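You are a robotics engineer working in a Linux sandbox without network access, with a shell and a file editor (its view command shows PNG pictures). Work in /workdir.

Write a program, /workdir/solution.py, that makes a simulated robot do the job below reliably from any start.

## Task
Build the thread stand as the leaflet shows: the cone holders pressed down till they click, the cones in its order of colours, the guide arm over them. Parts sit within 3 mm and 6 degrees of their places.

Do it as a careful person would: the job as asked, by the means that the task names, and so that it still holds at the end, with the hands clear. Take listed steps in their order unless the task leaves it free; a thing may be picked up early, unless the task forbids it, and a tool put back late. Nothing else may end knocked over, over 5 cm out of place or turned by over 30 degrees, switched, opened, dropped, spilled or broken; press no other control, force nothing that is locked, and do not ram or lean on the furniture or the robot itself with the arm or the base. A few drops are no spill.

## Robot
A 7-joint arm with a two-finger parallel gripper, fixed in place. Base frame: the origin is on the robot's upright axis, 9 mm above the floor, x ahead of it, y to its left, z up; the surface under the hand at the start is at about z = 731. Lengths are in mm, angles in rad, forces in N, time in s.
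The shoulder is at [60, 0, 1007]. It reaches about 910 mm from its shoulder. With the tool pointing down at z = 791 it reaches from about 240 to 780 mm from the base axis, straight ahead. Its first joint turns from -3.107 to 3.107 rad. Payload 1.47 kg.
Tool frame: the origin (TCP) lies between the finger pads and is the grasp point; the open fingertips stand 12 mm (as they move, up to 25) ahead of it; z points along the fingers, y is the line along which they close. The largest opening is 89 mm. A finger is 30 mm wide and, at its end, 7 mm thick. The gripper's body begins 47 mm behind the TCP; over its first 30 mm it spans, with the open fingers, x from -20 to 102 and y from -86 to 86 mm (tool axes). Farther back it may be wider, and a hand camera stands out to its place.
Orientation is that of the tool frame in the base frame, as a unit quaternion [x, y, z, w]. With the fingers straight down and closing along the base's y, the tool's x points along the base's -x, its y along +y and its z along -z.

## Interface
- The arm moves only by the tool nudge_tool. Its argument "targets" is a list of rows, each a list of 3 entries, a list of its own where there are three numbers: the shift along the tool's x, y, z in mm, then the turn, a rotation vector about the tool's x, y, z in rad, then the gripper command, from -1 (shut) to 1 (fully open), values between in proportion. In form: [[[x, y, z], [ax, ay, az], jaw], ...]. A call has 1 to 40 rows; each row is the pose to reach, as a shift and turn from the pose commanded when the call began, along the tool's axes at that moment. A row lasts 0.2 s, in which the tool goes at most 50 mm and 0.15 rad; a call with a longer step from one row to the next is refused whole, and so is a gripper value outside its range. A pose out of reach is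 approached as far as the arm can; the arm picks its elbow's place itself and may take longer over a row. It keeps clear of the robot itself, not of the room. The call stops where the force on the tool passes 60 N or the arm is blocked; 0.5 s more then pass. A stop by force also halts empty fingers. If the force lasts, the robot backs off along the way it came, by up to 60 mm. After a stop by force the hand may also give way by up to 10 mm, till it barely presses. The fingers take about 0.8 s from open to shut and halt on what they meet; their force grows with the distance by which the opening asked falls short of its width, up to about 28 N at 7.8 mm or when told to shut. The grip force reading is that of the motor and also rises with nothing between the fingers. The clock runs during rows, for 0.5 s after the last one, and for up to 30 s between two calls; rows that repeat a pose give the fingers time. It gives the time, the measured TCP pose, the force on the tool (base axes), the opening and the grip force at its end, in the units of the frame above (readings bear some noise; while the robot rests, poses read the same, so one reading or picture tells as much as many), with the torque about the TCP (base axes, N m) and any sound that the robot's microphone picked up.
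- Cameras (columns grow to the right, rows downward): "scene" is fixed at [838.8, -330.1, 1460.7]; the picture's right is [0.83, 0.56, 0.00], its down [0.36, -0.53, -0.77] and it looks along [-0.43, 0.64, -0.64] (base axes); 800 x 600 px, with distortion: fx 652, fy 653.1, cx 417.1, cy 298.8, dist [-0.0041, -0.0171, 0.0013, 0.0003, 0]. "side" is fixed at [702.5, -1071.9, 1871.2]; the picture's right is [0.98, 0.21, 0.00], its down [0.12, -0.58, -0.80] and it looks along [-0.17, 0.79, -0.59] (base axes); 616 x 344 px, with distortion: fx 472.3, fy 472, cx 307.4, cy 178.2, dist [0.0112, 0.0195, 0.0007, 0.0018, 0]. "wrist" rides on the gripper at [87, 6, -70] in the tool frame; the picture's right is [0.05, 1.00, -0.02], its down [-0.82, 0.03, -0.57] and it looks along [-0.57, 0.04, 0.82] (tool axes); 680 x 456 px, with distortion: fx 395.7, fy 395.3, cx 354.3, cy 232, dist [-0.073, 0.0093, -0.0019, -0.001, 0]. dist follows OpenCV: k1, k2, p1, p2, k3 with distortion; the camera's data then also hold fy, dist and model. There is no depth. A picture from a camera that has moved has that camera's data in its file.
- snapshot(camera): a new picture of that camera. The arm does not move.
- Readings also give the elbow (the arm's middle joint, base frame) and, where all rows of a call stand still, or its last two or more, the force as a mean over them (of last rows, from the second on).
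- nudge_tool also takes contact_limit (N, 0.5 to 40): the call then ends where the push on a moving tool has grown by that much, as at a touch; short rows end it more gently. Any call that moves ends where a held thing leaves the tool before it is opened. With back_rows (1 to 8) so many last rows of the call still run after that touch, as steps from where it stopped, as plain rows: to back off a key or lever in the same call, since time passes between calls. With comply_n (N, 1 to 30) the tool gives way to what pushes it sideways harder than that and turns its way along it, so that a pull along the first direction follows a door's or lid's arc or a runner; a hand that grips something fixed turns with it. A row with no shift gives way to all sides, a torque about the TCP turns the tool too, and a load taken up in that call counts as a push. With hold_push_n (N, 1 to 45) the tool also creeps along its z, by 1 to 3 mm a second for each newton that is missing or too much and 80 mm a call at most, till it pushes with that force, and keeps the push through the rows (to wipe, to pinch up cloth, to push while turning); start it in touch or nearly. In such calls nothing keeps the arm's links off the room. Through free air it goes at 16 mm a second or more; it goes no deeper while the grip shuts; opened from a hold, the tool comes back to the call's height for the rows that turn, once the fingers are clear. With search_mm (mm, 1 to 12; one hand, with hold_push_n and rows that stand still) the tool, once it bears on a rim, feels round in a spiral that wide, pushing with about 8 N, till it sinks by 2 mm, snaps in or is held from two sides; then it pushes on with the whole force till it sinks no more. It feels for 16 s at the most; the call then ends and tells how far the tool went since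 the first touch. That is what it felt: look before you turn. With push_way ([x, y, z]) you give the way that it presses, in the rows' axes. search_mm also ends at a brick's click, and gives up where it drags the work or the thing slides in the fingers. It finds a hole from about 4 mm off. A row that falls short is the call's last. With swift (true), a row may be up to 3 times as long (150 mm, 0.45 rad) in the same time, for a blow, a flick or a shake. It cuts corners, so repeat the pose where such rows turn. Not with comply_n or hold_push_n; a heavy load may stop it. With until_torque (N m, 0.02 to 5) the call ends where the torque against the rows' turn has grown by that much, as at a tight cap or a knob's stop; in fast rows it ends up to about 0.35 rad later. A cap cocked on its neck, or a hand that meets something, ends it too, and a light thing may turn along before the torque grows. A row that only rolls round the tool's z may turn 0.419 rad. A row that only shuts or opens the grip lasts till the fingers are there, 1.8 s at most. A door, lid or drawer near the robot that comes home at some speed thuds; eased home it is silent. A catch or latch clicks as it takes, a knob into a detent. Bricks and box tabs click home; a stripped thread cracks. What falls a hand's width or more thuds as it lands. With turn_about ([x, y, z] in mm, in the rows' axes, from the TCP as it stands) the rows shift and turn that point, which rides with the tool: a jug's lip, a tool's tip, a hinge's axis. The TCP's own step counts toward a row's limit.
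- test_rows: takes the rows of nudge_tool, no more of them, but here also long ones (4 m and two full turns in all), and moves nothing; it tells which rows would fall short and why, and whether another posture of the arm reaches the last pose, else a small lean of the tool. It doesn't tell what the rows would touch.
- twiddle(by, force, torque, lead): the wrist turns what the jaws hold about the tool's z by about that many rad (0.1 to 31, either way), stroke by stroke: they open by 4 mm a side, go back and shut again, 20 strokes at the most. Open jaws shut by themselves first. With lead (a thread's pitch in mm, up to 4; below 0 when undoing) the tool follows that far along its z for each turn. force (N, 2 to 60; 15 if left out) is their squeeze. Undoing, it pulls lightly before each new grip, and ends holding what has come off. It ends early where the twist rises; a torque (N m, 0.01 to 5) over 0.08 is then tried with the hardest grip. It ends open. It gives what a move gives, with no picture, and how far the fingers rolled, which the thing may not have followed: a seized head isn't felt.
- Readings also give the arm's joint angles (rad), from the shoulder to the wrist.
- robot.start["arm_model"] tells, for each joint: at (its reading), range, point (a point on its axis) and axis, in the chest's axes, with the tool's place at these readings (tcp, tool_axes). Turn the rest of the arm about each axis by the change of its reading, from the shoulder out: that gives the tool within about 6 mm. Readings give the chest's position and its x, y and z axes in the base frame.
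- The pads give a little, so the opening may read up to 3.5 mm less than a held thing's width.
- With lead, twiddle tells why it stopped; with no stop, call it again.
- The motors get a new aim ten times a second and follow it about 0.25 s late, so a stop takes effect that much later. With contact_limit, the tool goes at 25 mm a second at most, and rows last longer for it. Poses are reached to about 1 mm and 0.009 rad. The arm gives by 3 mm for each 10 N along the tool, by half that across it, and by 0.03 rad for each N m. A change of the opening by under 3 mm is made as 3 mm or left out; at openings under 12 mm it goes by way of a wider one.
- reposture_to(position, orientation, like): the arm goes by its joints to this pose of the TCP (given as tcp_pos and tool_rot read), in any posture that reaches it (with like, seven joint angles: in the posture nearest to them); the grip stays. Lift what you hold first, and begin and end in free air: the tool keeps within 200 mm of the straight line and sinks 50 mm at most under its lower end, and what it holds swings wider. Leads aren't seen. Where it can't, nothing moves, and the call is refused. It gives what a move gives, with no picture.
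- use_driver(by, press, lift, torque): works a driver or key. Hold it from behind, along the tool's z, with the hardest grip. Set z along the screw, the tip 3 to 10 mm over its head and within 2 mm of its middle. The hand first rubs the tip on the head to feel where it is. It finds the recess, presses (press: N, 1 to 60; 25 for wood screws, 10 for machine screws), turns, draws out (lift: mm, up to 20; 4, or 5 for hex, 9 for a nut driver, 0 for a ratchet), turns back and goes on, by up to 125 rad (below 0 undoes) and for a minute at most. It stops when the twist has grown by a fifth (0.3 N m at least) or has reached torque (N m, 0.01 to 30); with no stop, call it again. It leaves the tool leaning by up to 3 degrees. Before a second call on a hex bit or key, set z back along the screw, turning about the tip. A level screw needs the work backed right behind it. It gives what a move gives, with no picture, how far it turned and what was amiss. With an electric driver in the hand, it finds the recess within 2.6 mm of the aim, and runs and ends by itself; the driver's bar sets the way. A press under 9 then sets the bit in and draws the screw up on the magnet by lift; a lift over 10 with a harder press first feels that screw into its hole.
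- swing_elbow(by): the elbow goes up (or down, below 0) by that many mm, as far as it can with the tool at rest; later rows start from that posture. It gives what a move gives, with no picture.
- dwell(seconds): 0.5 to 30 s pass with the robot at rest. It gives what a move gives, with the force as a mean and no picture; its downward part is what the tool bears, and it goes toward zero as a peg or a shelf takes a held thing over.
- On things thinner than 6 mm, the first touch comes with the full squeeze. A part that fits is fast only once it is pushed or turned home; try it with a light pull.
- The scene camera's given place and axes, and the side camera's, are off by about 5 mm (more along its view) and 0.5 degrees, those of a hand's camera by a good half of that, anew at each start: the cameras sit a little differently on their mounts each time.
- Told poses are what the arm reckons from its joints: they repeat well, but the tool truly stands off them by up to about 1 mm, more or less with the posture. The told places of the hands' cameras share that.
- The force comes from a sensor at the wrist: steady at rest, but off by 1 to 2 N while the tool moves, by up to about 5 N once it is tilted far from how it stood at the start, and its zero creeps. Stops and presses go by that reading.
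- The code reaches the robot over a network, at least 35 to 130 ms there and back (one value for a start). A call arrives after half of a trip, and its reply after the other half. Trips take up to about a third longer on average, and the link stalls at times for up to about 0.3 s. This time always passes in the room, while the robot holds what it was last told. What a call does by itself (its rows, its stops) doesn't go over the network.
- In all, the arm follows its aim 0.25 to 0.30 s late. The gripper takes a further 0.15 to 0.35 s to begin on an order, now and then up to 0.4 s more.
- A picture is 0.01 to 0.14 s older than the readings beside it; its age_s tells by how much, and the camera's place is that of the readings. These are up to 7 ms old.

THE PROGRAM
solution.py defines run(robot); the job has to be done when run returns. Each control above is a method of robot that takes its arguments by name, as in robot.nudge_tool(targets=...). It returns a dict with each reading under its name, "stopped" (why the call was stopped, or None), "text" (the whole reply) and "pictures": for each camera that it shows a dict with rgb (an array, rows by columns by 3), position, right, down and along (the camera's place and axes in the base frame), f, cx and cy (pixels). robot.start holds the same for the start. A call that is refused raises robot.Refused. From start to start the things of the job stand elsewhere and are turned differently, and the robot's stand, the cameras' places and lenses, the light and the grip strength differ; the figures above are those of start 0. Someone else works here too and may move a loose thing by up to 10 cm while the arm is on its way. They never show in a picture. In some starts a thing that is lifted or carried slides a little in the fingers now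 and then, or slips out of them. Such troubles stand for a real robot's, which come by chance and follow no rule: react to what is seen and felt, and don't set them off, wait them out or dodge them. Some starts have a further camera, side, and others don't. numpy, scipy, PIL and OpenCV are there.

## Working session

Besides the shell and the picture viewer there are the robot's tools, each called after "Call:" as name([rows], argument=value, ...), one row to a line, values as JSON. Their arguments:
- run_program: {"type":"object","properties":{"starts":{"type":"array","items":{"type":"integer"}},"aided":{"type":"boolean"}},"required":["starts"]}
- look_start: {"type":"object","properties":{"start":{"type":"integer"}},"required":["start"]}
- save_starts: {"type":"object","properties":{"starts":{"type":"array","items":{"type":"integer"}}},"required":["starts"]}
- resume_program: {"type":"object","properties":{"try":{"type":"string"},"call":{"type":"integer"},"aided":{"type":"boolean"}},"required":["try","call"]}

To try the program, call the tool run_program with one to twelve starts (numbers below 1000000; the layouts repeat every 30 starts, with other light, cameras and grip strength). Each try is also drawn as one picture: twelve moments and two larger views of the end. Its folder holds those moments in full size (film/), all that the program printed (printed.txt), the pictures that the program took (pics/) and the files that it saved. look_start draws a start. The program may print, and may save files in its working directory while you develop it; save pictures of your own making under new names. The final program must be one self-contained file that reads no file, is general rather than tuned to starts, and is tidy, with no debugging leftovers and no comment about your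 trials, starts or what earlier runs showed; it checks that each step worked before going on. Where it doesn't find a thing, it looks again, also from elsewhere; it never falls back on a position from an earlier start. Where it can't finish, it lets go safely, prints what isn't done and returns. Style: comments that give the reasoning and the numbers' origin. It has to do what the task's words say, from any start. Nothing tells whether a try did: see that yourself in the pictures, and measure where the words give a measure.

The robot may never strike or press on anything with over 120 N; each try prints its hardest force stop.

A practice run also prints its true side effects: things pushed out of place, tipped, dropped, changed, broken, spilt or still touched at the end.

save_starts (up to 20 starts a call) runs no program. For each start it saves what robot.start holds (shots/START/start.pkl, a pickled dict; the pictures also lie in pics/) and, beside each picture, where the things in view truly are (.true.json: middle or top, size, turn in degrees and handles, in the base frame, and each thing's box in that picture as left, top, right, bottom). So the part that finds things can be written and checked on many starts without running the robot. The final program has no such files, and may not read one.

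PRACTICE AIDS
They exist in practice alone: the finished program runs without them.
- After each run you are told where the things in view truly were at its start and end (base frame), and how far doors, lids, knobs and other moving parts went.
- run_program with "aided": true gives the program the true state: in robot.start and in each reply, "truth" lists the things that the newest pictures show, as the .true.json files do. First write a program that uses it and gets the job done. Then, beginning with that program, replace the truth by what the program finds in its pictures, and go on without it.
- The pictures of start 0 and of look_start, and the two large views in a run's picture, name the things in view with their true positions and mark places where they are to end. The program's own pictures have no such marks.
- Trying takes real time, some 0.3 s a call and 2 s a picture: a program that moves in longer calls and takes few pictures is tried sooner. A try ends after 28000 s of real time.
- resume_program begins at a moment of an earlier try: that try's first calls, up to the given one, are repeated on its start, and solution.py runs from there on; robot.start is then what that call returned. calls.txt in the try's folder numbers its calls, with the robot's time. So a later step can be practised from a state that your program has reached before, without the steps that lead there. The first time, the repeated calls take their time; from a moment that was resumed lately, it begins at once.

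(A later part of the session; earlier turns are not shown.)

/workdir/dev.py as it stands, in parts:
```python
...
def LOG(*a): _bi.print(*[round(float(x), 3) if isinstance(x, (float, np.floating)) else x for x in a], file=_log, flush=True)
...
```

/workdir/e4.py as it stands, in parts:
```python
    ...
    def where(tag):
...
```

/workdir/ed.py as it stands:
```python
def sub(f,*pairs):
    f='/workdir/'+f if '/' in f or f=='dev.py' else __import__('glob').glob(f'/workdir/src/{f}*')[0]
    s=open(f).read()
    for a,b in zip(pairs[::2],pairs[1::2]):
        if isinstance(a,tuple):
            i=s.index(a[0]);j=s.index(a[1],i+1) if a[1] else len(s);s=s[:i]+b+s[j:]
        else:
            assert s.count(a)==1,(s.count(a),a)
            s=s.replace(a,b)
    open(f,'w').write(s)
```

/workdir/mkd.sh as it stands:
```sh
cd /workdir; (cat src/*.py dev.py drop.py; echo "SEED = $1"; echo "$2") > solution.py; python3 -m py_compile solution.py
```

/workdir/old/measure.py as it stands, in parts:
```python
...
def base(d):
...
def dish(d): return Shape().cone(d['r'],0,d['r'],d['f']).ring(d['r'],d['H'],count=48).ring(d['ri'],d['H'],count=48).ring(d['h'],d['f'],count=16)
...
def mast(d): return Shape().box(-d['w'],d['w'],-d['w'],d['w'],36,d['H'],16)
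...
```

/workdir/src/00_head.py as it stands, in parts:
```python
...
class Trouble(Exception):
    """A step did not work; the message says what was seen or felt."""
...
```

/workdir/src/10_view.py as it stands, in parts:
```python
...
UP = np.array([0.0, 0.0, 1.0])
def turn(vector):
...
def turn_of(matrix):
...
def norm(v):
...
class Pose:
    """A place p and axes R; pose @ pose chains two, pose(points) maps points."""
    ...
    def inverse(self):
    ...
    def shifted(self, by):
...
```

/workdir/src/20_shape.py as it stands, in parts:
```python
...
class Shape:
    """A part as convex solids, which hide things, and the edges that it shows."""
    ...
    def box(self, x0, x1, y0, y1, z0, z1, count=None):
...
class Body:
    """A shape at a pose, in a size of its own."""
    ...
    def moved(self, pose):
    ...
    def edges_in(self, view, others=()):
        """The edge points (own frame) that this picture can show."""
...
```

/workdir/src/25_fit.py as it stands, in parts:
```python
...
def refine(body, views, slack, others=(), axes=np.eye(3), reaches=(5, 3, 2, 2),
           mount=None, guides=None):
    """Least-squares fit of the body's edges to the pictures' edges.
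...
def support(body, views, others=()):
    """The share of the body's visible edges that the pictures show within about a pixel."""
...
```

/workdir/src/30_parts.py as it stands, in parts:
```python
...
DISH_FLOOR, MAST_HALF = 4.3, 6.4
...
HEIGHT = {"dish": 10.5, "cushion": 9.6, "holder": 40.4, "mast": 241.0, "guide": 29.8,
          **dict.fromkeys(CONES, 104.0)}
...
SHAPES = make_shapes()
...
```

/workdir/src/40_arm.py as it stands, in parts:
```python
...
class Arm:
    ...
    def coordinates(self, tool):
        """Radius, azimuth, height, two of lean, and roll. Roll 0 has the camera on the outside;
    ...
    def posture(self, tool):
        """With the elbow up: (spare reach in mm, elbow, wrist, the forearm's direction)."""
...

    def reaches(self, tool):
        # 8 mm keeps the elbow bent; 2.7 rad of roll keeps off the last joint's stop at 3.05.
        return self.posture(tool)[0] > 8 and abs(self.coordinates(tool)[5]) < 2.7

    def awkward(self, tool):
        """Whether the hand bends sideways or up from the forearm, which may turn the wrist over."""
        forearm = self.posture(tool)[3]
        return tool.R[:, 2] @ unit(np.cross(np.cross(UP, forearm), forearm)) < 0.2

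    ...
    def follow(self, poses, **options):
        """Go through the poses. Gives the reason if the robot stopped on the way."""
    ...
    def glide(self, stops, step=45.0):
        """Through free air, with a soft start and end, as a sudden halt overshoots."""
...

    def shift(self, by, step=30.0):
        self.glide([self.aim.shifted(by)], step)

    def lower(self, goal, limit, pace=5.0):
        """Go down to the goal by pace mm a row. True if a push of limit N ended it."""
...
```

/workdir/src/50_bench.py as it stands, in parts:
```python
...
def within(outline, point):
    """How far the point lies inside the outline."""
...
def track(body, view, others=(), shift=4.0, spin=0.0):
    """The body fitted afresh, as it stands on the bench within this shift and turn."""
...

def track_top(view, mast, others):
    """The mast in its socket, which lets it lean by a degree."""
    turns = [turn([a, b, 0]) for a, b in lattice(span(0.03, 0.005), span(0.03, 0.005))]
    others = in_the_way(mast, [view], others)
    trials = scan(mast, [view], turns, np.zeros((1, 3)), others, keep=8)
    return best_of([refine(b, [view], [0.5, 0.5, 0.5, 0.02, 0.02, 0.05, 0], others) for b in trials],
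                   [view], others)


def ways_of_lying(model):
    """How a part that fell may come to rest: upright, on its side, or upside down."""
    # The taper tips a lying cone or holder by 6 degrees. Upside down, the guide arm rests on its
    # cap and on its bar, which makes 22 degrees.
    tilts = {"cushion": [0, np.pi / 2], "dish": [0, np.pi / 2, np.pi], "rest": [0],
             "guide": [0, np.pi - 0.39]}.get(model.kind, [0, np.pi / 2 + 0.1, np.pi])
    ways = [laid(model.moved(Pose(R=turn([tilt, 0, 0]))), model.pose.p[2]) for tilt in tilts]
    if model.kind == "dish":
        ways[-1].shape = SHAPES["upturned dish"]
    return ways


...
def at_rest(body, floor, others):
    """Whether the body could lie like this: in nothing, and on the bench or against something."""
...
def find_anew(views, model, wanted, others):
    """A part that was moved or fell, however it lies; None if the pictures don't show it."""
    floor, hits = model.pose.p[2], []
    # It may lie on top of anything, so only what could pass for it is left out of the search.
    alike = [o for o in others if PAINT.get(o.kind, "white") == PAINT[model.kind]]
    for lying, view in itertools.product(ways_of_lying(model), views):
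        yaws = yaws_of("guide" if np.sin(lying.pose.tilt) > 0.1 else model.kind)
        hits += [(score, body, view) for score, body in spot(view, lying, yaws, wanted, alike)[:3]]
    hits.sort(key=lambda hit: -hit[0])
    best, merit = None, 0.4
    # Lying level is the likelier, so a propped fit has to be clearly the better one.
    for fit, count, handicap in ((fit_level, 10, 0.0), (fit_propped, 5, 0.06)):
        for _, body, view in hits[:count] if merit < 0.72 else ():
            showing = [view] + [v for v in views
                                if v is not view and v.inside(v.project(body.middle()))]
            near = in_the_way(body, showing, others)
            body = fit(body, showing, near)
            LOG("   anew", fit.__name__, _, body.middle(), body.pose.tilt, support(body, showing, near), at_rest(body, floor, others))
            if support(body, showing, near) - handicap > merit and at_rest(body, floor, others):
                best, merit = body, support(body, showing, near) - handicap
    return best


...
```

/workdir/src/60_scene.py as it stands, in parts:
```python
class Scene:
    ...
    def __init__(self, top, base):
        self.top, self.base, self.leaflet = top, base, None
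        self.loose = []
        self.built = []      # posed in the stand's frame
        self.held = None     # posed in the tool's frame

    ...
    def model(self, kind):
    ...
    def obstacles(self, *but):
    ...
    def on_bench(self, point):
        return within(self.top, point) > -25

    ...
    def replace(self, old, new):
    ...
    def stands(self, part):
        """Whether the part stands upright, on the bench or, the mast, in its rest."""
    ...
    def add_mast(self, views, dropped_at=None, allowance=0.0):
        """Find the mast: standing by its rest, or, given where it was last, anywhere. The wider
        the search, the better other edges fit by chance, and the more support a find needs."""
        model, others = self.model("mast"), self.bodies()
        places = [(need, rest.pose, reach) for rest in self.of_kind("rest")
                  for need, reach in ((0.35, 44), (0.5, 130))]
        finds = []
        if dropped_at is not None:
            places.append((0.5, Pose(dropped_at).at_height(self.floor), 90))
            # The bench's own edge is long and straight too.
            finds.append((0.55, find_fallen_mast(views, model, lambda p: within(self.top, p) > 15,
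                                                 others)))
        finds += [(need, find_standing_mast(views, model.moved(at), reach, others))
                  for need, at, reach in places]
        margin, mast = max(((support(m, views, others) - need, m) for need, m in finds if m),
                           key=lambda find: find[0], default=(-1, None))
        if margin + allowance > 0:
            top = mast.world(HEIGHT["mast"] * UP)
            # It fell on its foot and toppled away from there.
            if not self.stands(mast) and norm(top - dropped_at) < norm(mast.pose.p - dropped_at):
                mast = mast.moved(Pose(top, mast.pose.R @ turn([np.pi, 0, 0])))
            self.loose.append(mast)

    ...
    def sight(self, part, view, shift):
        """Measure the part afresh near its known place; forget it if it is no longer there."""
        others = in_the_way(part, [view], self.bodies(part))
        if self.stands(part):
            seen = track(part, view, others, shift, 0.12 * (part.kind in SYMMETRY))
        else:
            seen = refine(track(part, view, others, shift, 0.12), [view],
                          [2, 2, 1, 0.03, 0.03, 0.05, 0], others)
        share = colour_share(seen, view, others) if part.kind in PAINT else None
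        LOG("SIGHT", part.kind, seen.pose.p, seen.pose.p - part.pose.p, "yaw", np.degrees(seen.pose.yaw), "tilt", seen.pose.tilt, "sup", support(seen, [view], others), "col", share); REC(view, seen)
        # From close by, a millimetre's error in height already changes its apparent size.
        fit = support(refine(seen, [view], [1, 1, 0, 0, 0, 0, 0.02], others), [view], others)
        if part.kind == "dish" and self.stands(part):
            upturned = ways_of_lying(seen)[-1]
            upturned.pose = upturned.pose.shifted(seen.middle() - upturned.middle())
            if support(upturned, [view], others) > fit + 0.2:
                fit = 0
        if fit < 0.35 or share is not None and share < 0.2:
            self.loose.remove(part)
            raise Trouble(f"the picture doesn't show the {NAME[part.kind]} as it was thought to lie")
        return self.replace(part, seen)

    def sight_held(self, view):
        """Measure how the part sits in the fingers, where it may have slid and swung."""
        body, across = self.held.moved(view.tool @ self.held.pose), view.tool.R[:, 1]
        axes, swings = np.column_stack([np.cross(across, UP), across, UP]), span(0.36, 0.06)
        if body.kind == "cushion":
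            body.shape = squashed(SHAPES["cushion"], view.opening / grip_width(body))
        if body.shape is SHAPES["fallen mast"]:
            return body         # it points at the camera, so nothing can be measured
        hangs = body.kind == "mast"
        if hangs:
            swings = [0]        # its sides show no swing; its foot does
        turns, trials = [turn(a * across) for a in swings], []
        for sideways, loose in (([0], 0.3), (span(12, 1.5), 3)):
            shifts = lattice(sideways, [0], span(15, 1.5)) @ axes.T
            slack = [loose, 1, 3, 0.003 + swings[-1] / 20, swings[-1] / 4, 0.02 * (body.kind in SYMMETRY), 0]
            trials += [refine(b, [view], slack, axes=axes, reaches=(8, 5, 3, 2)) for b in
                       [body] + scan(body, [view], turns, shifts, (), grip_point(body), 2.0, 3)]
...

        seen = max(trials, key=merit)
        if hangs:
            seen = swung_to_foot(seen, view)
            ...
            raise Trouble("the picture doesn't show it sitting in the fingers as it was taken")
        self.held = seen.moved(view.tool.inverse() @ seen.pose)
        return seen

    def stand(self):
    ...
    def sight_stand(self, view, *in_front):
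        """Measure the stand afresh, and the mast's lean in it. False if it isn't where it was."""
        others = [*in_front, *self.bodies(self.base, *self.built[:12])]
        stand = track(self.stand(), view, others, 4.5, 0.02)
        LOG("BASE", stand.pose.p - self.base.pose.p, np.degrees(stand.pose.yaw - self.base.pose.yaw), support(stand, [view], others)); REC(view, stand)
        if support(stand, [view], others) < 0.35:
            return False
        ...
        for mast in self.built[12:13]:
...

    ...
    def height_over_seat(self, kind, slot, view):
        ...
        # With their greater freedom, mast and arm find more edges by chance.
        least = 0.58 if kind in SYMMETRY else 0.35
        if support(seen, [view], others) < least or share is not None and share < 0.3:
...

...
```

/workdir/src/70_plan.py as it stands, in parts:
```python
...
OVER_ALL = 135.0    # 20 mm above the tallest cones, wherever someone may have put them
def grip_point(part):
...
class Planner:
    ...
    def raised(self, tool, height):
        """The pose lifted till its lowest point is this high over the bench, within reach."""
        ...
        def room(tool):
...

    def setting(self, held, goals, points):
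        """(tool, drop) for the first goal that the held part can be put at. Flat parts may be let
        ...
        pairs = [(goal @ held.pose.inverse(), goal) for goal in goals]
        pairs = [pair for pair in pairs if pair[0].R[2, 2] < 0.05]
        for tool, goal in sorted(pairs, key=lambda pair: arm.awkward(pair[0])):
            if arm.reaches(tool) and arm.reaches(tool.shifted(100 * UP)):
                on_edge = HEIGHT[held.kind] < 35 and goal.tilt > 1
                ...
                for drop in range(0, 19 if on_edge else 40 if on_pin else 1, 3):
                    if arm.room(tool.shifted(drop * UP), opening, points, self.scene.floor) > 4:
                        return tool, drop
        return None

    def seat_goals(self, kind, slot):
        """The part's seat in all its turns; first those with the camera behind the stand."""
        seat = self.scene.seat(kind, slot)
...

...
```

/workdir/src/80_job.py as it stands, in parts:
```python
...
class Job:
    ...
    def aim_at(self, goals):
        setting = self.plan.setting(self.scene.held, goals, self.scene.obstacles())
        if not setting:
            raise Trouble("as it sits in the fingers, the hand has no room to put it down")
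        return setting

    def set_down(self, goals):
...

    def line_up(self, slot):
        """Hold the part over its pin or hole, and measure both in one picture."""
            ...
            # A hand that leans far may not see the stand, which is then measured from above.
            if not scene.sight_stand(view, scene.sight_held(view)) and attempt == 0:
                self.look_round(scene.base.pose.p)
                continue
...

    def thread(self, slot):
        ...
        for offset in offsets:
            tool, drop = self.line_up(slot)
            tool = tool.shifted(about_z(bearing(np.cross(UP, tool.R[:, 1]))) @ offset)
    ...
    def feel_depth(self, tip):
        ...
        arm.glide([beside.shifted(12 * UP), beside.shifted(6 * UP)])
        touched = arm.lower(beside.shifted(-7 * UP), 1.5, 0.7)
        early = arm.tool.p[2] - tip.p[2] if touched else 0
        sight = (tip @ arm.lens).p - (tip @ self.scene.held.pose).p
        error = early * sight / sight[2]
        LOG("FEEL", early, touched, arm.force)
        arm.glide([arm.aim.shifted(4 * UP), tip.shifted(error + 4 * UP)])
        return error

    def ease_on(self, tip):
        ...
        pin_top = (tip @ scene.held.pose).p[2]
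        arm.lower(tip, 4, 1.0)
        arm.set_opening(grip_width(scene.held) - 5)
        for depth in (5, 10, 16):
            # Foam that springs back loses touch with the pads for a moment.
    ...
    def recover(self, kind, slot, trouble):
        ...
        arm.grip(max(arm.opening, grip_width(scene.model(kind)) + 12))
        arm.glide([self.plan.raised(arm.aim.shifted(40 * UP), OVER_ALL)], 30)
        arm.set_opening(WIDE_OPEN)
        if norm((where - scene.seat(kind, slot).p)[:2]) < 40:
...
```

```bash
cd /workdir && python3 - <<'E'
from ed import sub
sub('40',('    def reaches(','    def awkward'),'''    def reaches(self, tool, spare=1.0):
        """Whether the elbow stays bent and the last joint off its stop at 3.05 rad. Plans keep
        some spare for what is measured later."""
        return (self.posture(tool)[0] > 2 + 6 * spare
                and abs(self.coordinates(tool)[5]) < 2.9 - 0.2 * spare)

''','''    def shift(self, by, step=30.0):''','''    def settle(self, goal):
        """Go to a near goal, and take out the millimetre by which a move may miss."""
        self.glide([goal])
        for _ in range(3):
            self.follow([goal] * 2)
            if norm((self.tool.p - goal.p)[:2]) < 0.45:
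                break
            self.aim = Pose(self.tool.p, self.aim.R)

    def shift(self, by, step=30.0):''')
sub('50','''def track_top(''','''def swung_by_taper(mast, view):
    """The mast that is held crosswise, swung till its sides taper as the picture shows."""
    point, across, square = grip_point(mast), view.tool.R[:, 1], (-MAST_HALF, MAST_HALF) * 2
    bar = Body("mast", Pose(point, mast.pose.R), mast.scale, Shape().box(*square, -110, 80, 100))
    seen = refine(bar, [view], [4, 1, 0, 0.01, 0.25, 0.02, 0], reaches=(8, 5, 3, 2, 2),
                  axes=np.column_stack([np.cross(across, UP), across, UP]))
    swing = turn_of(seen.pose.R @ bar.pose.R.T) @ across
    LOG("TAPER", np.degrees(swing), seen.pose.p - point, support(seen, [view]))
    # This is good to 2 degrees, and the fingers mostly keep it better than that.
    R = turn(swing * across * (abs(swing) > 0.05))
    return mast.moved(Pose(point + R @ (mast.pose.p - point), R @ mast.pose.R))


def track_top(''',
'''    if model.kind == "dish":
        ways[-1].shape = SHAPES["upturned dish"]
    return ways
''','''    return ways + [turned_over(ways[0])] * (model.kind == "dish")


def turned_over(dish):
    """The dish in the same place with its other face up."""
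    pose = dish.pose @ Pose(HEIGHT["dish"] * dish.scale * UP, turn([np.pi, 0, 0]))
    return Body("dish", pose, dish.scale, SHAPES["upturned dish" if pose.tilt > 1.6 else "dish"])
''','"dish": [0, np.pi / 2, np.pi], "rest"','"dish": [0, np.pi / 2], "rest"',
'''            if support(body, showing, near) - handicap > merit and at_rest(body, floor, others):
                best, merit = body, support(body, showing, near) - handicap
''','''            # An upright dish shows all the edges of an upturned one, and its inner rim too.
            score = (support(body, showing, near) - handicap
                     - 0.2 * (body.shape is SHAPES["upturned dish"]))
            if score > merit and at_rest(body, floor, others):
                best, merit = body, score
''','best, merit = None, 0.4\n','best, merit = None, 0.43\n')
sub('60','''        self.loose = []
        self.built = [] ''','''        # The top's tint fades towards its corners, so parts are sought in the rectangle round it.
        self.bounds = cv2.boxPoints(cv2.minAreaRect(top))
        self.loose = []
        self.built = [] ''','return within(self.top, point) > -25','return within(self.bounds, point) > -10',
'lambda p: within(self.top, p) > 15','lambda p: within(self.bounds, p) > 25',
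('        if part.kind == "dish" and self.stands(part):','        if fit < 0.35'),'''        if part.kind == "dish" and abs(seen.pose.R[2, 2]) > 0.7:
            over = turned_over(seen)
            if support(over, [view], others) > fit + (0.2 if over.pose.tilt > 1.6 else -0.2) > 0.3:
                self.replace(part, over)
                raise Trouble("from close by it shows its other face")
''',
'            return body         # it points at the camera, so nothing can be measured\n',
'            return self.hold(swung_by_taper(body, view), view.tool)\n',
'''        self.held = seen.moved(view.tool.inverse() @ seen.pose)
        return seen
''','''        return self.hold(seen, view.tool)

    def hold(self, part, tool):
        self.held = part.moved(tool.inverse() @ part.pose)
        return part
''',
'''        """Measure the stand afresh, and the mast's lean in it. False if it isn't where it was."""
''','''        """Measure the stand afresh, and the mast's lean in it. False if it isn't seen."""
''',
'''        stand = track(self.stand(), view, others, 4.5, 0.02)
''','''        if len(self.base.edges_in(view, others)) < 60 or view.tool.R[2, 2] > -0.5:
            return False
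        stand = track(self.stand(), view, others, 4.5, 0.02)
''','least = 0.58 if','least = 0.62 if')
sub('70','def setting(self, held, goals, points):','def setting(self, held, goals, points, spare=1.0):',
'pair[0].R[2, 2] < 0.05]','pair[0].R[2, 2] < 0.3 - 0.25 * spare]',
'if arm.reaches(tool) and arm.reaches(tool.shifted(100 * UP)):','if all(arm.reaches(tool.shifted(z * UP), spare) for z in (0, 50 + 50 * spare)):',
'''                    if arm.room(tool.shifted(drop * UP), opening, points, self.scene.floor) > 4:
''','''                    room = arm.room(tool.shifted(drop * UP), opening, points, self.scene.floor)
                    if room > 4 * spare:
''','first those with the camera behind the stand.','first those with the fingers clear of its row.')
sub('80','''        setting = self.plan.setting(self.scene.held, goals, self.scene.obstacles())
        if not setting:
            raise Trouble("as it sits in the fingers, the hand has no room to put it down")
        return setting
''','''        """The hand's pose for putting the held part down, and how far above that it stops."""
        for spare in (1.0, 0.0):
            setting = self.plan.setting(self.scene.held, goals, self.scene.obstacles(), spare)
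            if setting:
                return setting
        raise Trouble("as it sits in the fingers, the hand has no room to put it down")
''',
'''        arm.glide([arm.aim.shifted(4 * UP), tip.shifted(error + 4 * UP)])
''','''        arm.glide([arm.aim.shifted(4 * UP)])
        arm.settle(tip.shifted(error + 4 * UP))
''',
'early = arm.tool.p[2] - tip.p[2] if touched else 0\n','''early = arm.tool.p[2] - tip.p[2]
        if early < -2.5:
            early = 0       # nothing slides upwards: it has given way to the touch
''','touched = arm.lower(beside.shifted(-7 * UP), 1.5, 0.7)','arm.lower(beside.shifted(-4 * UP), 1.5, 0.7)','LOG("FEEL", early, touched, arm.force)','LOG("FEEL", early, arm.force)',
'''        arm.lower(tip, 4, 1.0)
''','''        arm.lower(tip, 4, 1.0)
        LOG("TIP", arm.tool.p - tip.p)
''',
'''            if not scene.sight_stand(view, scene.sight_held(view)) and attempt == 0:
''','''            if not scene.sight_stand(view, scene.sight_held(view)) and first and attempt == 0:
''','def line_up(self, slot):','def line_up(self, slot, first):','tool, drop = self.line_up(slot)','tool, drop = self.line_up(slot, first=not offset.any())',
'''        arm.glide([self.plan.raised(arm.aim.shifted(40 * UP), OVER_ALL)], 30)
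        arm.set_opening''','''        if where[2] < scene.floor + 330:
            arm.glide([self.plan.raised(arm.aim.shifted(40 * UP), OVER_ALL)], 30)
        arm.set_opening''')
E
sh mkd.sh 3 "DROP_P.update(dish=0.35,cushion=0.15)"; grep -n "look_round" src/80_job.py
```

```text
119:    def look_round(self, point):
151:        self.look_round(point)
242:        self.look_round(tool.p)
269:                self.look_round(scene.base.pose.p)
```

```bash
cd /workdir && python3 - <<'E'
from ed import sub
sub('60','''False if it isn't seen."""
''','''False if it isn't where it was."""
''','''view.tool.R[2, 2] > -0.5:
            return False
''','''view.tool.R[2, 2] > -0.5:
            return True         # a hand that leans far sees too little of it to measure
''',('            if support(over, [view], others) > fit','                self.replace(part, over)'),
'''            # An upright dish shows all the edges of an upturned one, and its inner rim too.
            if support(over, [view], others) > max(fit + (0.2 if over.pose.tilt > 1.6 else -0.2), 0.5):
''')
sub('80','''            # A hand that leans far may not see the stand, which is then measured from above.
''','',' and first and attempt == 0',' and attempt == 0','def line_up(self, slot, first):','def line_up(self, slot):','self.line_up(slot, first=not offset.any())','self.line_up(slot)')
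E
sh mkd.sh 3 "DROP_P.update(dish=0.35,cushion=0.15)"
```

```text
(no output)
```

Call:
run_program(starts=[13,23,2,6,9,11,25,3], aided=true)

```text
start 13: the program ran to its end; ended at 950 s after 425 calls; force stops 0; side effects: none; picture: runs/023_start13/film.png
truly, at the start (base frame, mm): spool dish middle [314.0, 407.0, 739.0], turned 159.0 degrees; spool cushion middle [469.0, 421.0, 739.0], turned 177.0 degrees; gold topstitch cone middle [341.0, -128.0, 784.0], turned 133.0 degrees; spool dish middle [451.0, 178.0, 739.0], turned 73.0 degrees; spool cushion middle [327.0, 94.0, 739.0], turned -29.0 degrees; rust topstitch cone middle [412.0, -315.0, 784.0], turned 132.0 degrees; spool dish middle [676.0, 35.0, 739.0], turned -144.0 degrees; spool cushion middle [548.0, 233.0, 739.0], turned -150.0 degrees; navy topstitch cone middle [378.0, -58.0, 784.0], turned -90.0 degrees; square mast middle [526.0, -246.0, 857.0], turned 79.0 degrees; thread guide arm middle [688.0, 231.0, 748.0], turned -117.0 degrees; cone holder middle [667.0, -294.0, 753.0], turned 82.0 degrees; cone holder middle [628.0, -94.0, 753.0], turned 94.0 degrees; cone holder middle [320.0, -473.0, 753.0], turned 113.0 degrees
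truly, at the end (base frame, mm): spool dish middle [488.0, -102.0, 752.0], turned -57.0 degrees; spool cushion middle [493.0, 66.0, 755.0], turned 44.0 degrees; gold topstitch cone middle [341.0, -128.0, 784.0], turned 133.0 degrees; spool dish middle [490.0, -18.0, 752.0], turned -87.0 degrees; spool cushion middle [487.0, -102.0, 755.0], turned 73.0 degrees; rust topstitch cone middle [412.0, -315.0, 784.0], turned 132.0 degrees; spool dish middle [493.0, 66.0, 752.0], turned 145.0 degrees; spool cushion middle [490.0, -18.0, 755.0], turned 80.0 degrees; navy topstitch cone middle [378.0, -58.0, 784.0], turned -90.0 degrees; square mast middle [526.0, -246.0, 857.0], turned 79.0 degrees; thread guide arm middle [688.0, 231.0, 748.0], turned -117.0 degrees; cone holder middle [490.0, -18.0, 779.0], turned 21.0 degrees; cone holder middle [701.0, -227.0, 753.0], turned -13.0 degrees; cone holder middle [492.0, 66.0, 779.0], turned 66.0 degrees; thread stand leaflet middle [860.0, 84.0, 867.0], turned -90.0 degrees; mast rest middle [526.0, -246.0, 751.0], turned -101.0 degrees
Stopped: it can't be brought to its seat. Not mounted: cone holder, go

start 23: the program ran to its end; ended at 1911 s after 873 calls; force stops 0; side effects: none; picture: runs/023_start23/film.png
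truly, at the start (base frame, mm): spool dish middle [325.0, 377.0, 754.0], turned -17.0 degrees; spool cushion middle [308.0, 479.0, 753.0], turned 132.0 degrees; gold topstitch cone middle [522.0, -213.0, 802.0], turned 159.0 degrees; spool dish middle [337.0, 220.0, 754.0], turned 65.0 degrees; spool cushion middle [399.0, 775.0, 753.0], turned -124.0 degrees; rust topstitch cone middle [356.0, 121.0, 802.0], turned 37.0 degrees; spool dish middle [347.0, 639.0, 754.0], turned 178.0 degrees; spool cushion middle [444.0, 645.0, 753.0], turned -31.0 degrees; navy topstitch cone middle [618.0, 111.0, 802.0], turned 96.0 degrees; square mast middle [709.0, 100.0, 880.0], turned 64.0 degrees; thread guide arm middle [610.0, 504.0, 764.0], turned -87.0 degrees; cone holder middle [383.0, -19.0, 769.0], turned 174.0 degrees; cone holder middle [622.0, -141.0, 769.0], turned 36.0 degrees; cone holder middle [290.0, -87.0, 769.0], turned -135.0 degrees; thread stand base middle [481.0, 255.0, 795.0], turned -81.0 degrees
truly, at the end (base frame, mm): spool dish middle [445.0, 327.0, 767.0], turned -154.0 degrees; spool cushion middle [446.0, 327.0, 771.0], turned 24.0 degrees; gold topstitch cone middle [445.0, 328.0, 829.0], turned 102.0 degrees; spool dish middle [471.0, 150.0, 767.0], turned -111.0 degrees; spool cushion middle [471.0, 150.0, 771.0], turned 78.0 degrees; rust topstitch cone middle [459.0, 239.0, 829.0], turned -73.0 degrees; spool dish middle [459.0, 239.0, 767.0], turned 29.0 degrees; spool cushion middle [459.0, 239.0, 771.0], turned 96.0 degrees; navy topstitch cone middle [472.0, 151.0, 829.0], turned -19.0 degrees; square mast middle [518.0, 270.0, 886.0], turned -81.0 degrees; thread guide arm middle [479.0, 573.0, 764.0], turned -36.0 degrees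; cone holder middle [445.0, 326.0, 797.0], turned 95.0 degrees; cone holder middle [458.0, 238.0, 797.0], turned -31.0 degrees; cone holder middle [471.0, 151.0, 797.0], turned 69.0 degrees; thread stand base middle [480.0, 242.0, 795.0], turned -82.0 degrees
Stopped: it bears on something instead of sliding on. Not mounted: gui

start 2: the program ran to its end; ended at 786 s after 388 calls; force stops 0; side effects: none; picture: runs/023_start2/film.png
truly, at the start (base frame, mm): spool dish middle [246.0, 326.0, 751.0], turned -97.0 degrees; spool cushion middle [79.0, 426.0, 751.0], turned -120.0 degrees; gold topstitch cone middle [789.0, 146.0, 799.0], turned -66.0 degrees; spool dish middle [314.0, 260.0, 751.0], turned -45.0 degrees; spool cushion middle [318.0, 460.0, 751.0], turned 39.0 degrees; rust topstitch cone middle [380.0, 149.0, 799.0], turned -56.0 degrees; spool dish middle [195.0, 431.0, 751.0], turned 6.0 degrees; spool cushion middle [162.0, 537.0, 751.0], turned -156.0 degrees; navy topstitch cone middle [549.0, 369.0, 799.0], turned 9.0 degrees; square mast middle [667.0, 151.0, 875.0], turned 28.0 degrees; thread guide arm middle [340.0, 601.0, 761.0], turned -64.0 degrees; cone holder middle [488.0, 46.0, 767.0], turned 73.0 degrees; cone holder middle [529.0, 107.0, 767.0], turned -82.0 degrees; cone holder middle [405.0, 87.0, 767.0], turned -49.0 degrees; thread stand base middle [461.0, 283.0, 792.0], turned -65.0 degrees
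truly, at the end (base frame, mm): spool dish middle [479.0, 194.0, 765.0], turned 105.0 degrees; spool cushion middle [404.0, 353.0, 768.0], turned 84.0 degrees; gold topstitch cone middle [555.0, 509.0, 769.0], turned 35.0 degrees; spool dish middle [442.0, 274.0, 765.0], turned 159.0 degrees; spool cushion middle [478.0, 194.0, 768.0], turned -18.0 degrees; rust topstitch cone middle [380.0, 149.0, 799.0], turned -56.0 degrees; spool dish middle [405.0, 353.0, 765.0], turned -132.0 degrees; spool cushion middle [442.0, 274.0, 768.0], turned -81.0 degrees; navy topstitch cone middle [549.0, 369.0, 799.0], turned 9.0 degrees; square mast middle [667.0, 151.0, 875.0], turned 28.0 degrees; thread guide arm middle [340.0, 601.0, 761.0], turned -64.0 degrees; cone holder middle [405.0, 354.0, 794.0], turned 2.0 degrees; cone holder middle [478.0, 195.0, 795.0], turned -13.0 degrees; cone holder middle [442.0, 274.0, 794.0], turned -68.0 degrees
Stopped: it lies where the hand can't take it. Not mounted: gold cone,

start 6: the program ran to its end; ended at 642 s after 322 calls; force stops 0; side effects: none; picture: runs/023_start6/film.png
truly, at the start (base frame, mm): spool dish middle [599.0, 192.0, 744.0], turned 78.0 degrees; spool cushion middle [458.0, 397.0, 743.0], turned 49.0 degrees; gold topstitch cone middle [359.0, -62.0, 793.0], turned -130.0 degrees; spool dish middle [364.0, 300.0, 744.0], turned 29.0 degrees; spool cushion middle [261.0, 424.0, 743.0], turned 68.0 degrees; rust topstitch cone middle [390.0, -200.0, 793.0], turned 164.0 degrees; spool dish middle [350.0, 497.0, 744.0], turned -178.0 degrees; spool cushion middle [291.0, 184.0, 743.0], turned -19.0 degrees; navy topstitch cone middle [389.0, -278.0, 793.0], turned 13.0 degrees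; square mast middle [499.0, -164.0, 874.0], turned -169.0 degrees; thread guide arm middle [552.0, 411.0, 754.0], turned -92.0 degrees; cone holder middle [598.0, 18.0, 759.0], turned 19.0 degrees; cone holder middle [648.0, -168.0, 759.0], turned 164.0 degrees; cone holder middle [375.0, -403.0, 759.0], turned -159.0 degrees; mast rest middle [522.0, -154.0, 756.0], turned -85.0 degrees
truly, at the end (base frame, mm): spool dish middle [464.0, -30.0, 758.0], turned 180.0 degrees; spool cushion middle [464.0, -31.0, 761.0], turned -60.0 degrees; gold topstitch cone middle [298.0, 34.0, 763.0], turned -97.0 degrees; spool dish middle [451.0, 154.0, 758.0], turned -101.0 degrees; spool cushion middle [451.0, 153.0, 761.0], turned -90.0 degrees; rust topstitch cone middle [390.0, -200.0, 793.0], turned 164.0 degrees; spool dish middle [458.0, 62.0, 758.0], turned 39.0 degrees; spool cushion middle [457.0, 62.0, 761.0], turned -156.0 degrees; navy topstitch cone middle [389.0, -278.0, 793.0], turned 13.0 degrees; square mast middle [499.0, -164.0, 874.0], turned -169.0 degrees; thread guide arm middle [552.0, 411.0, 754.0], turned -92.0 degrees; cone holder middle [458.0, 62.0, 789.0], turned -23.0 degrees; cone holder middle [464.0, -30.0, 788.0], turned 79.0 degrees; cone holder middle [451.0, 153.0, 789.0], turned 166.0 degrees; thread stand base middle [480.0, 63.0, 786.0], turned -86.0 degrees
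Stopped: the arm fell short of its goal. Not mounted: gold cone, rust

start 9: the program ran to its end; ended at 1031 s after 457 calls; force stops 0; side effects: none; picture: runs/023_start9/film.png
truly, at the start (base frame, mm): spool dish middle [589.0, 172.0, 749.0], turned 135.0 degrees; spool cushion middle [663.0, 211.0, 749.0], turned 157.0 degrees; gold topstitch cone middle [312.0, -418.0, 796.0], turned 30.0 degrees; spool dish middle [720.0, 279.0, 749.0], turned -131.0 degrees; spool cushion middle [427.0, -97.0, 749.0], turned -29.0 degrees; rust topstitch cone middle [583.0, -378.0, 796.0], turned 58.0 degrees; spool dish middle [486.0, -21.0, 749.0], turned -149.0 degrees; spool cushion middle [871.0, 192.0, 749.0], turned 78.0 degrees; navy topstitch cone middle [396.0, -205.0, 796.0], turned 55.0 degrees; square mast middle [447.0, -426.0, 872.0], turned 165.0 degrees; thread guide arm middle [679.0, 15.0, 759.0], turned -16.0 degrees; cone holder middle [218.0, -376.0, 764.0], turned -146.0 degrees; cone holder middle [544.0, -563.0, 764.0], turned -103.0 degrees; cone holder middle [327.0, -286.0, 764.0], turned -123.0 degrees; thread stand base middle [529.0, -219.0, 789.0], turned -122.0 degrees
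truly, at the end (base frame, mm): spool dish middle [516.0, -209.0, 763.0], turned -6.0 degrees; spool cushion middle [564.0, -136.0, 766.0], turned -179.0 degrees; gold topstitch cone middle [564.0, -137.0, 823.0], turned 12.0 degrees; spool dish middle [468.0, -283.0, 763.0], turned 1.0 degrees; spool cushion middle [516.0, -209.0, 766.0], turned -167.0 degrees; rust topstitch cone middle [516.0, -209.0, 823.0], turned -28.0 degrees; spool dish middle [563.0, -137.0, 763.0], turned 85.0 degrees; spool cushion middle [468.0, -283.0, 766.0], turned -65.0 degrees; navy topstitch cone middle [469.0, -283.0, 823.0], turned -36.0 degrees; square mast middle [564.0, -240.0, 878.0], turned 147.0 degrees; thread guide arm middle [537.0, -223.0, 988.0], turned -123.0 degrees; cone holder middle [562.0, -136.0, 792.0], turned 166.0 degrees; cone holder middle [468.0, -282.0, 791.0], turned 123.0 degrees; cone holder middle [515.0, -209.0, 791.0], turned 162.0 degrees; thread stand base middle [533.0, -221.0, 789.0], turned -123.0 degrees; thread stand leaflet middle [819.0, -388.0, 876.0], turned -126.0 degrees
The thread stand is built.

start 11: the program ran to its end; ended at 778 s after 360 calls; force stops 0; side effects: none; picture: runs/023_start11/film.png
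truly, at the start (base frame, mm): spool dish middle [401.0, 33.0, 738.0], turned -69.0 degrees; spool cushion middle [429.0, 235.0, 738.0], turned 88.0 degrees; gold topstitch cone middle [460.0, -463.0, 788.0], turned -147.0 degrees; spool dish middle [410.0, 317.0, 738.0], turned 27.0 degrees; spool cushion middle [412.0, 138.0, 738.0], turned 52.0 degrees; rust topstitch cone middle [739.0, -203.0, 788.0], turned -133.0 degrees; spool dish middle [523.0, 220.0, 738.0], turned -138.0 degrees; spool cushion middle [610.0, 452.0, 738.0], turned -129.0 degrees; navy topstitch cone middle [433.0, -262.0, 788.0], turned 65.0 degrees; square mast middle [544.0, -303.0, 870.0], turned -105.0 degrees; thread guide arm middle [687.0, 157.0, 749.0], turned 101.0 degrees; cone holder middle [405.0, -91.0, 754.0], turned -82.0 degrees; cone holder middle [677.0, -347.0, 754.0], turned -41.0 degrees; cone holder middle [435.0, -378.0, 754.0], turned 160.0 degrees; thread stand base middle [551.0, -56.0, 781.0], turned -112.0 degrees
truly, at the end (base frame, mm): spool dish middle [531.0, -48.0, 753.0], turned 175.0 degrees; spool cushion middle [497.0, -133.0, 756.0], turned -50.0 degrees; gold topstitch cone middle [566.0, 38.0, 817.0], turned 152.0 degrees; spool dish middle [497.0, -134.0, 753.0], turned -142.0 degrees; spool cushion middle [565.0, 38.0, 756.0], turned -86.0 degrees; rust topstitch cone middle [531.0, -48.0, 817.0], turned 132.0 degrees; spool dish middle [565.0, 39.0, 753.0], turned 80.0 degrees; spool cushion middle [531.0, -47.0, 756.0], turned 84.0 degrees; navy topstitch cone middle [497.0, -133.0, 817.0], turned 4.0 degrees; square mast middle [588.0, -70.0, 877.0], turned 158.0 degrees; thread guide arm middle [557.0, -58.0, 993.0], turned -112.0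 degrees; cone holder middle [496.0, -134.0, 783.0], turned 166.0 degrees; cone holder middle [531.0, -47.0, 784.0], turned -34.0 degrees; cone holder middle [565.0, 39.0, 784.0], turned 79.0 degrees; thread stand base middle [552.0, -56.0, 781.0], turned -112.0 degrees; mast rest middle [545.0, -281.0, 751.0], turned -98.0 degrees
The thread stand is built.

start 25: the program ran to its end; ended at 828 s after 372 calls; force stops 0; side effects: none; picture: runs/023_start25/film.png
truly, at the start (base frame, mm): spool dish middle [498.0, 530.0, 740.0], turned 91.0 degrees; spool cushion middle [109.0, 507.0, 739.0], turned -55.0 degrees; gold topstitch cone middle [683.0, -60.0, 786.0], turned 43.0 degrees; spool dish middle [101.0, 649.0, 740.0], turned -22.0 degrees; spool cushion middle [282.0, 311.0, 739.0], turned -145.0 degrees; rust topstitch cone middle [585.0, 58.0, 786.0], turned 55.0 degrees; spool dish middle [220.0, 450.0, 740.0], turned 114.0 degrees; spool cushion middle [319.0, 441.0, 739.0], turned 1.0 degrees; navy topstitch cone middle [619.0, 367.0, 786.0], turned 28.0 degrees; square mast middle [696.0, 153.0, 862.0], turned -73.0 degrees; thread guide arm middle [273.0, 617.0, 749.0], turned -32.0 degrees; cone holder middle [459.0, 87.0, 754.0], turned 98.0 degrees; cone holder middle [823.0, 170.0, 754.0], turned -166.0 degrees; cone holder middle [836.0, 63.0, 754.0], turned -101.0 degrees; thread stand base middle [484.0, 330.0, 779.0], turned -95.0 degrees; mast rest middle [713.0, 135.0, 752.0], turned -56.0 degrees
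truly, at the end (base frame, mm): spool dish middle [455.0, 245.0, 753.0], turned -99.0 degrees; spool cushion middle [470.0, 418.0, 756.0], turned 133.0 degrees; gold topstitch cone middle [470.0, 419.0, 813.0], turned -48.0 degrees; spool dish middle [471.0, 418.0, 753.0], turned 157.0 degrees; spool cushion middle [455.0, 247.0, 756.0], turned 71.0 degrees; rust topstitch cone middle [463.0, 333.0, 813.0], turned -25.0 degrees; spool dish middle [463.0, 331.0, 753.0], turned -52.0 degrees; spool cushion middle [462.0, 332.0, 756.0], turned -152.0 degrees; navy topstitch cone middle [456.0, 245.0, 813.0], turned -100.0 degrees; square mast middle [520.0, 327.0, 868.0], turned -5.0 degrees; thread guide arm middle [488.0, 329.0, 977.0], turned -95.0 degrees; cone holder middle [455.0, 246.0, 783.0], turned 122.0 degrees; cone holder middle [463.0, 332.0, 782.0], turned 41.0 degrees; cone holder middle [470.0, 418.0, 782.0], turned 155.0 degrees; thread stand base middle [484.0, 330.0, 779.0], turned -95.0 degrees; thread stand leaflet middle [653.0, 615.0, 867.0], turned -53.0 degrees
The thread stand is built.

start 3: the program ran to its end; ended at 853 s after 400 calls; force stops 0; side effects: none; picture: runs/023_start3/film.png
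truly, at the start (base frame, mm): spool dish middle [610.0, 30.0, 754.0], turned -49.0 degrees; spool cushion middle [595.0, 172.0, 754.0], turned -22.0 degrees; gold topstitch cone middle [607.0, -131.0, 806.0], turned 126.0 degrees; spool dish middle [524.0, 475.0, 754.0], turned 67.0 degrees; spool cushion middle [462.0, 212.0, 754.0], turned 31.0 degrees; rust topstitch cone middle [351.0, -291.0, 806.0], turned -179.0 degrees; spool dish middle [471.0, 352.0, 754.0], turned -66.0 degrees; spool cushion middle [343.0, 128.0, 754.0], turned -92.0 degrees; navy topstitch cone middle [324.0, -33.0, 806.0], turned 171.0 degrees; square mast middle [574.0, -237.0, 889.0], turned -170.0 degrees; thread guide arm middle [693.0, 413.0, 765.0], turned -114.0 degrees; cone holder middle [555.0, -357.0, 771.0], turned 170.0 degrees; cone holder middle [285.0, -146.0, 771.0], turned 119.0 degrees; cone holder middle [378.0, -227.0, 771.0], turned 91.0 degrees; thread stand base middle [472.0, 5.0, 798.0], turned -94.0 degrees; thread stand leaflet middle [813.0, 52.0, 881.0], turned -99.0 degrees
truly, at the end (base frame, mm): spool dish middle [443.0, -89.0, 769.0], turned -150.0 degrees; spool cushion middle [450.0, 7.0, 773.0], turned -139.0 degrees; gold topstitch cone middle [453.0, 101.0, 835.0], turned 71.0 degrees; spool dish middle [450.0, 7.0, 769.0], turned -71.0 degrees; spool cushion middle [444.0, -88.0, 773.0], turned -48.0 degrees; rust topstitch cone middle [451.0, 7.0, 835.0], turned 133.0 degrees; spool dish middle [456.0, 101.0, 769.0], turned 162.0 degrees; spool cushion middle [455.0, 101.0, 773.0], turned 163.0 degrees; navy topstitch cone middle [444.0, -88.0, 835.0], turned 101.0 degrees; square mast middle [512.0, 3.0, 895.0], turned 86.0 degrees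; thread guide arm middle [478.0, 5.0, 1014.0], turned -94.0 degrees; cone holder middle [443.0, -88.0, 800.0], turned -11.0 degrees; cone holder middle [455.0, 101.0, 800.0], turned 64.0 degrees; cone holder middle [449.0, 7.0, 801.0], turned -41.0 degrees; thread stand base middle [472.0, 5.0, 798.0], turned -94.0 degrees; thread stand leaflet middle [813.0, 52.0, 881.0], turned -99.0 degrees
The thread stand is built.
```

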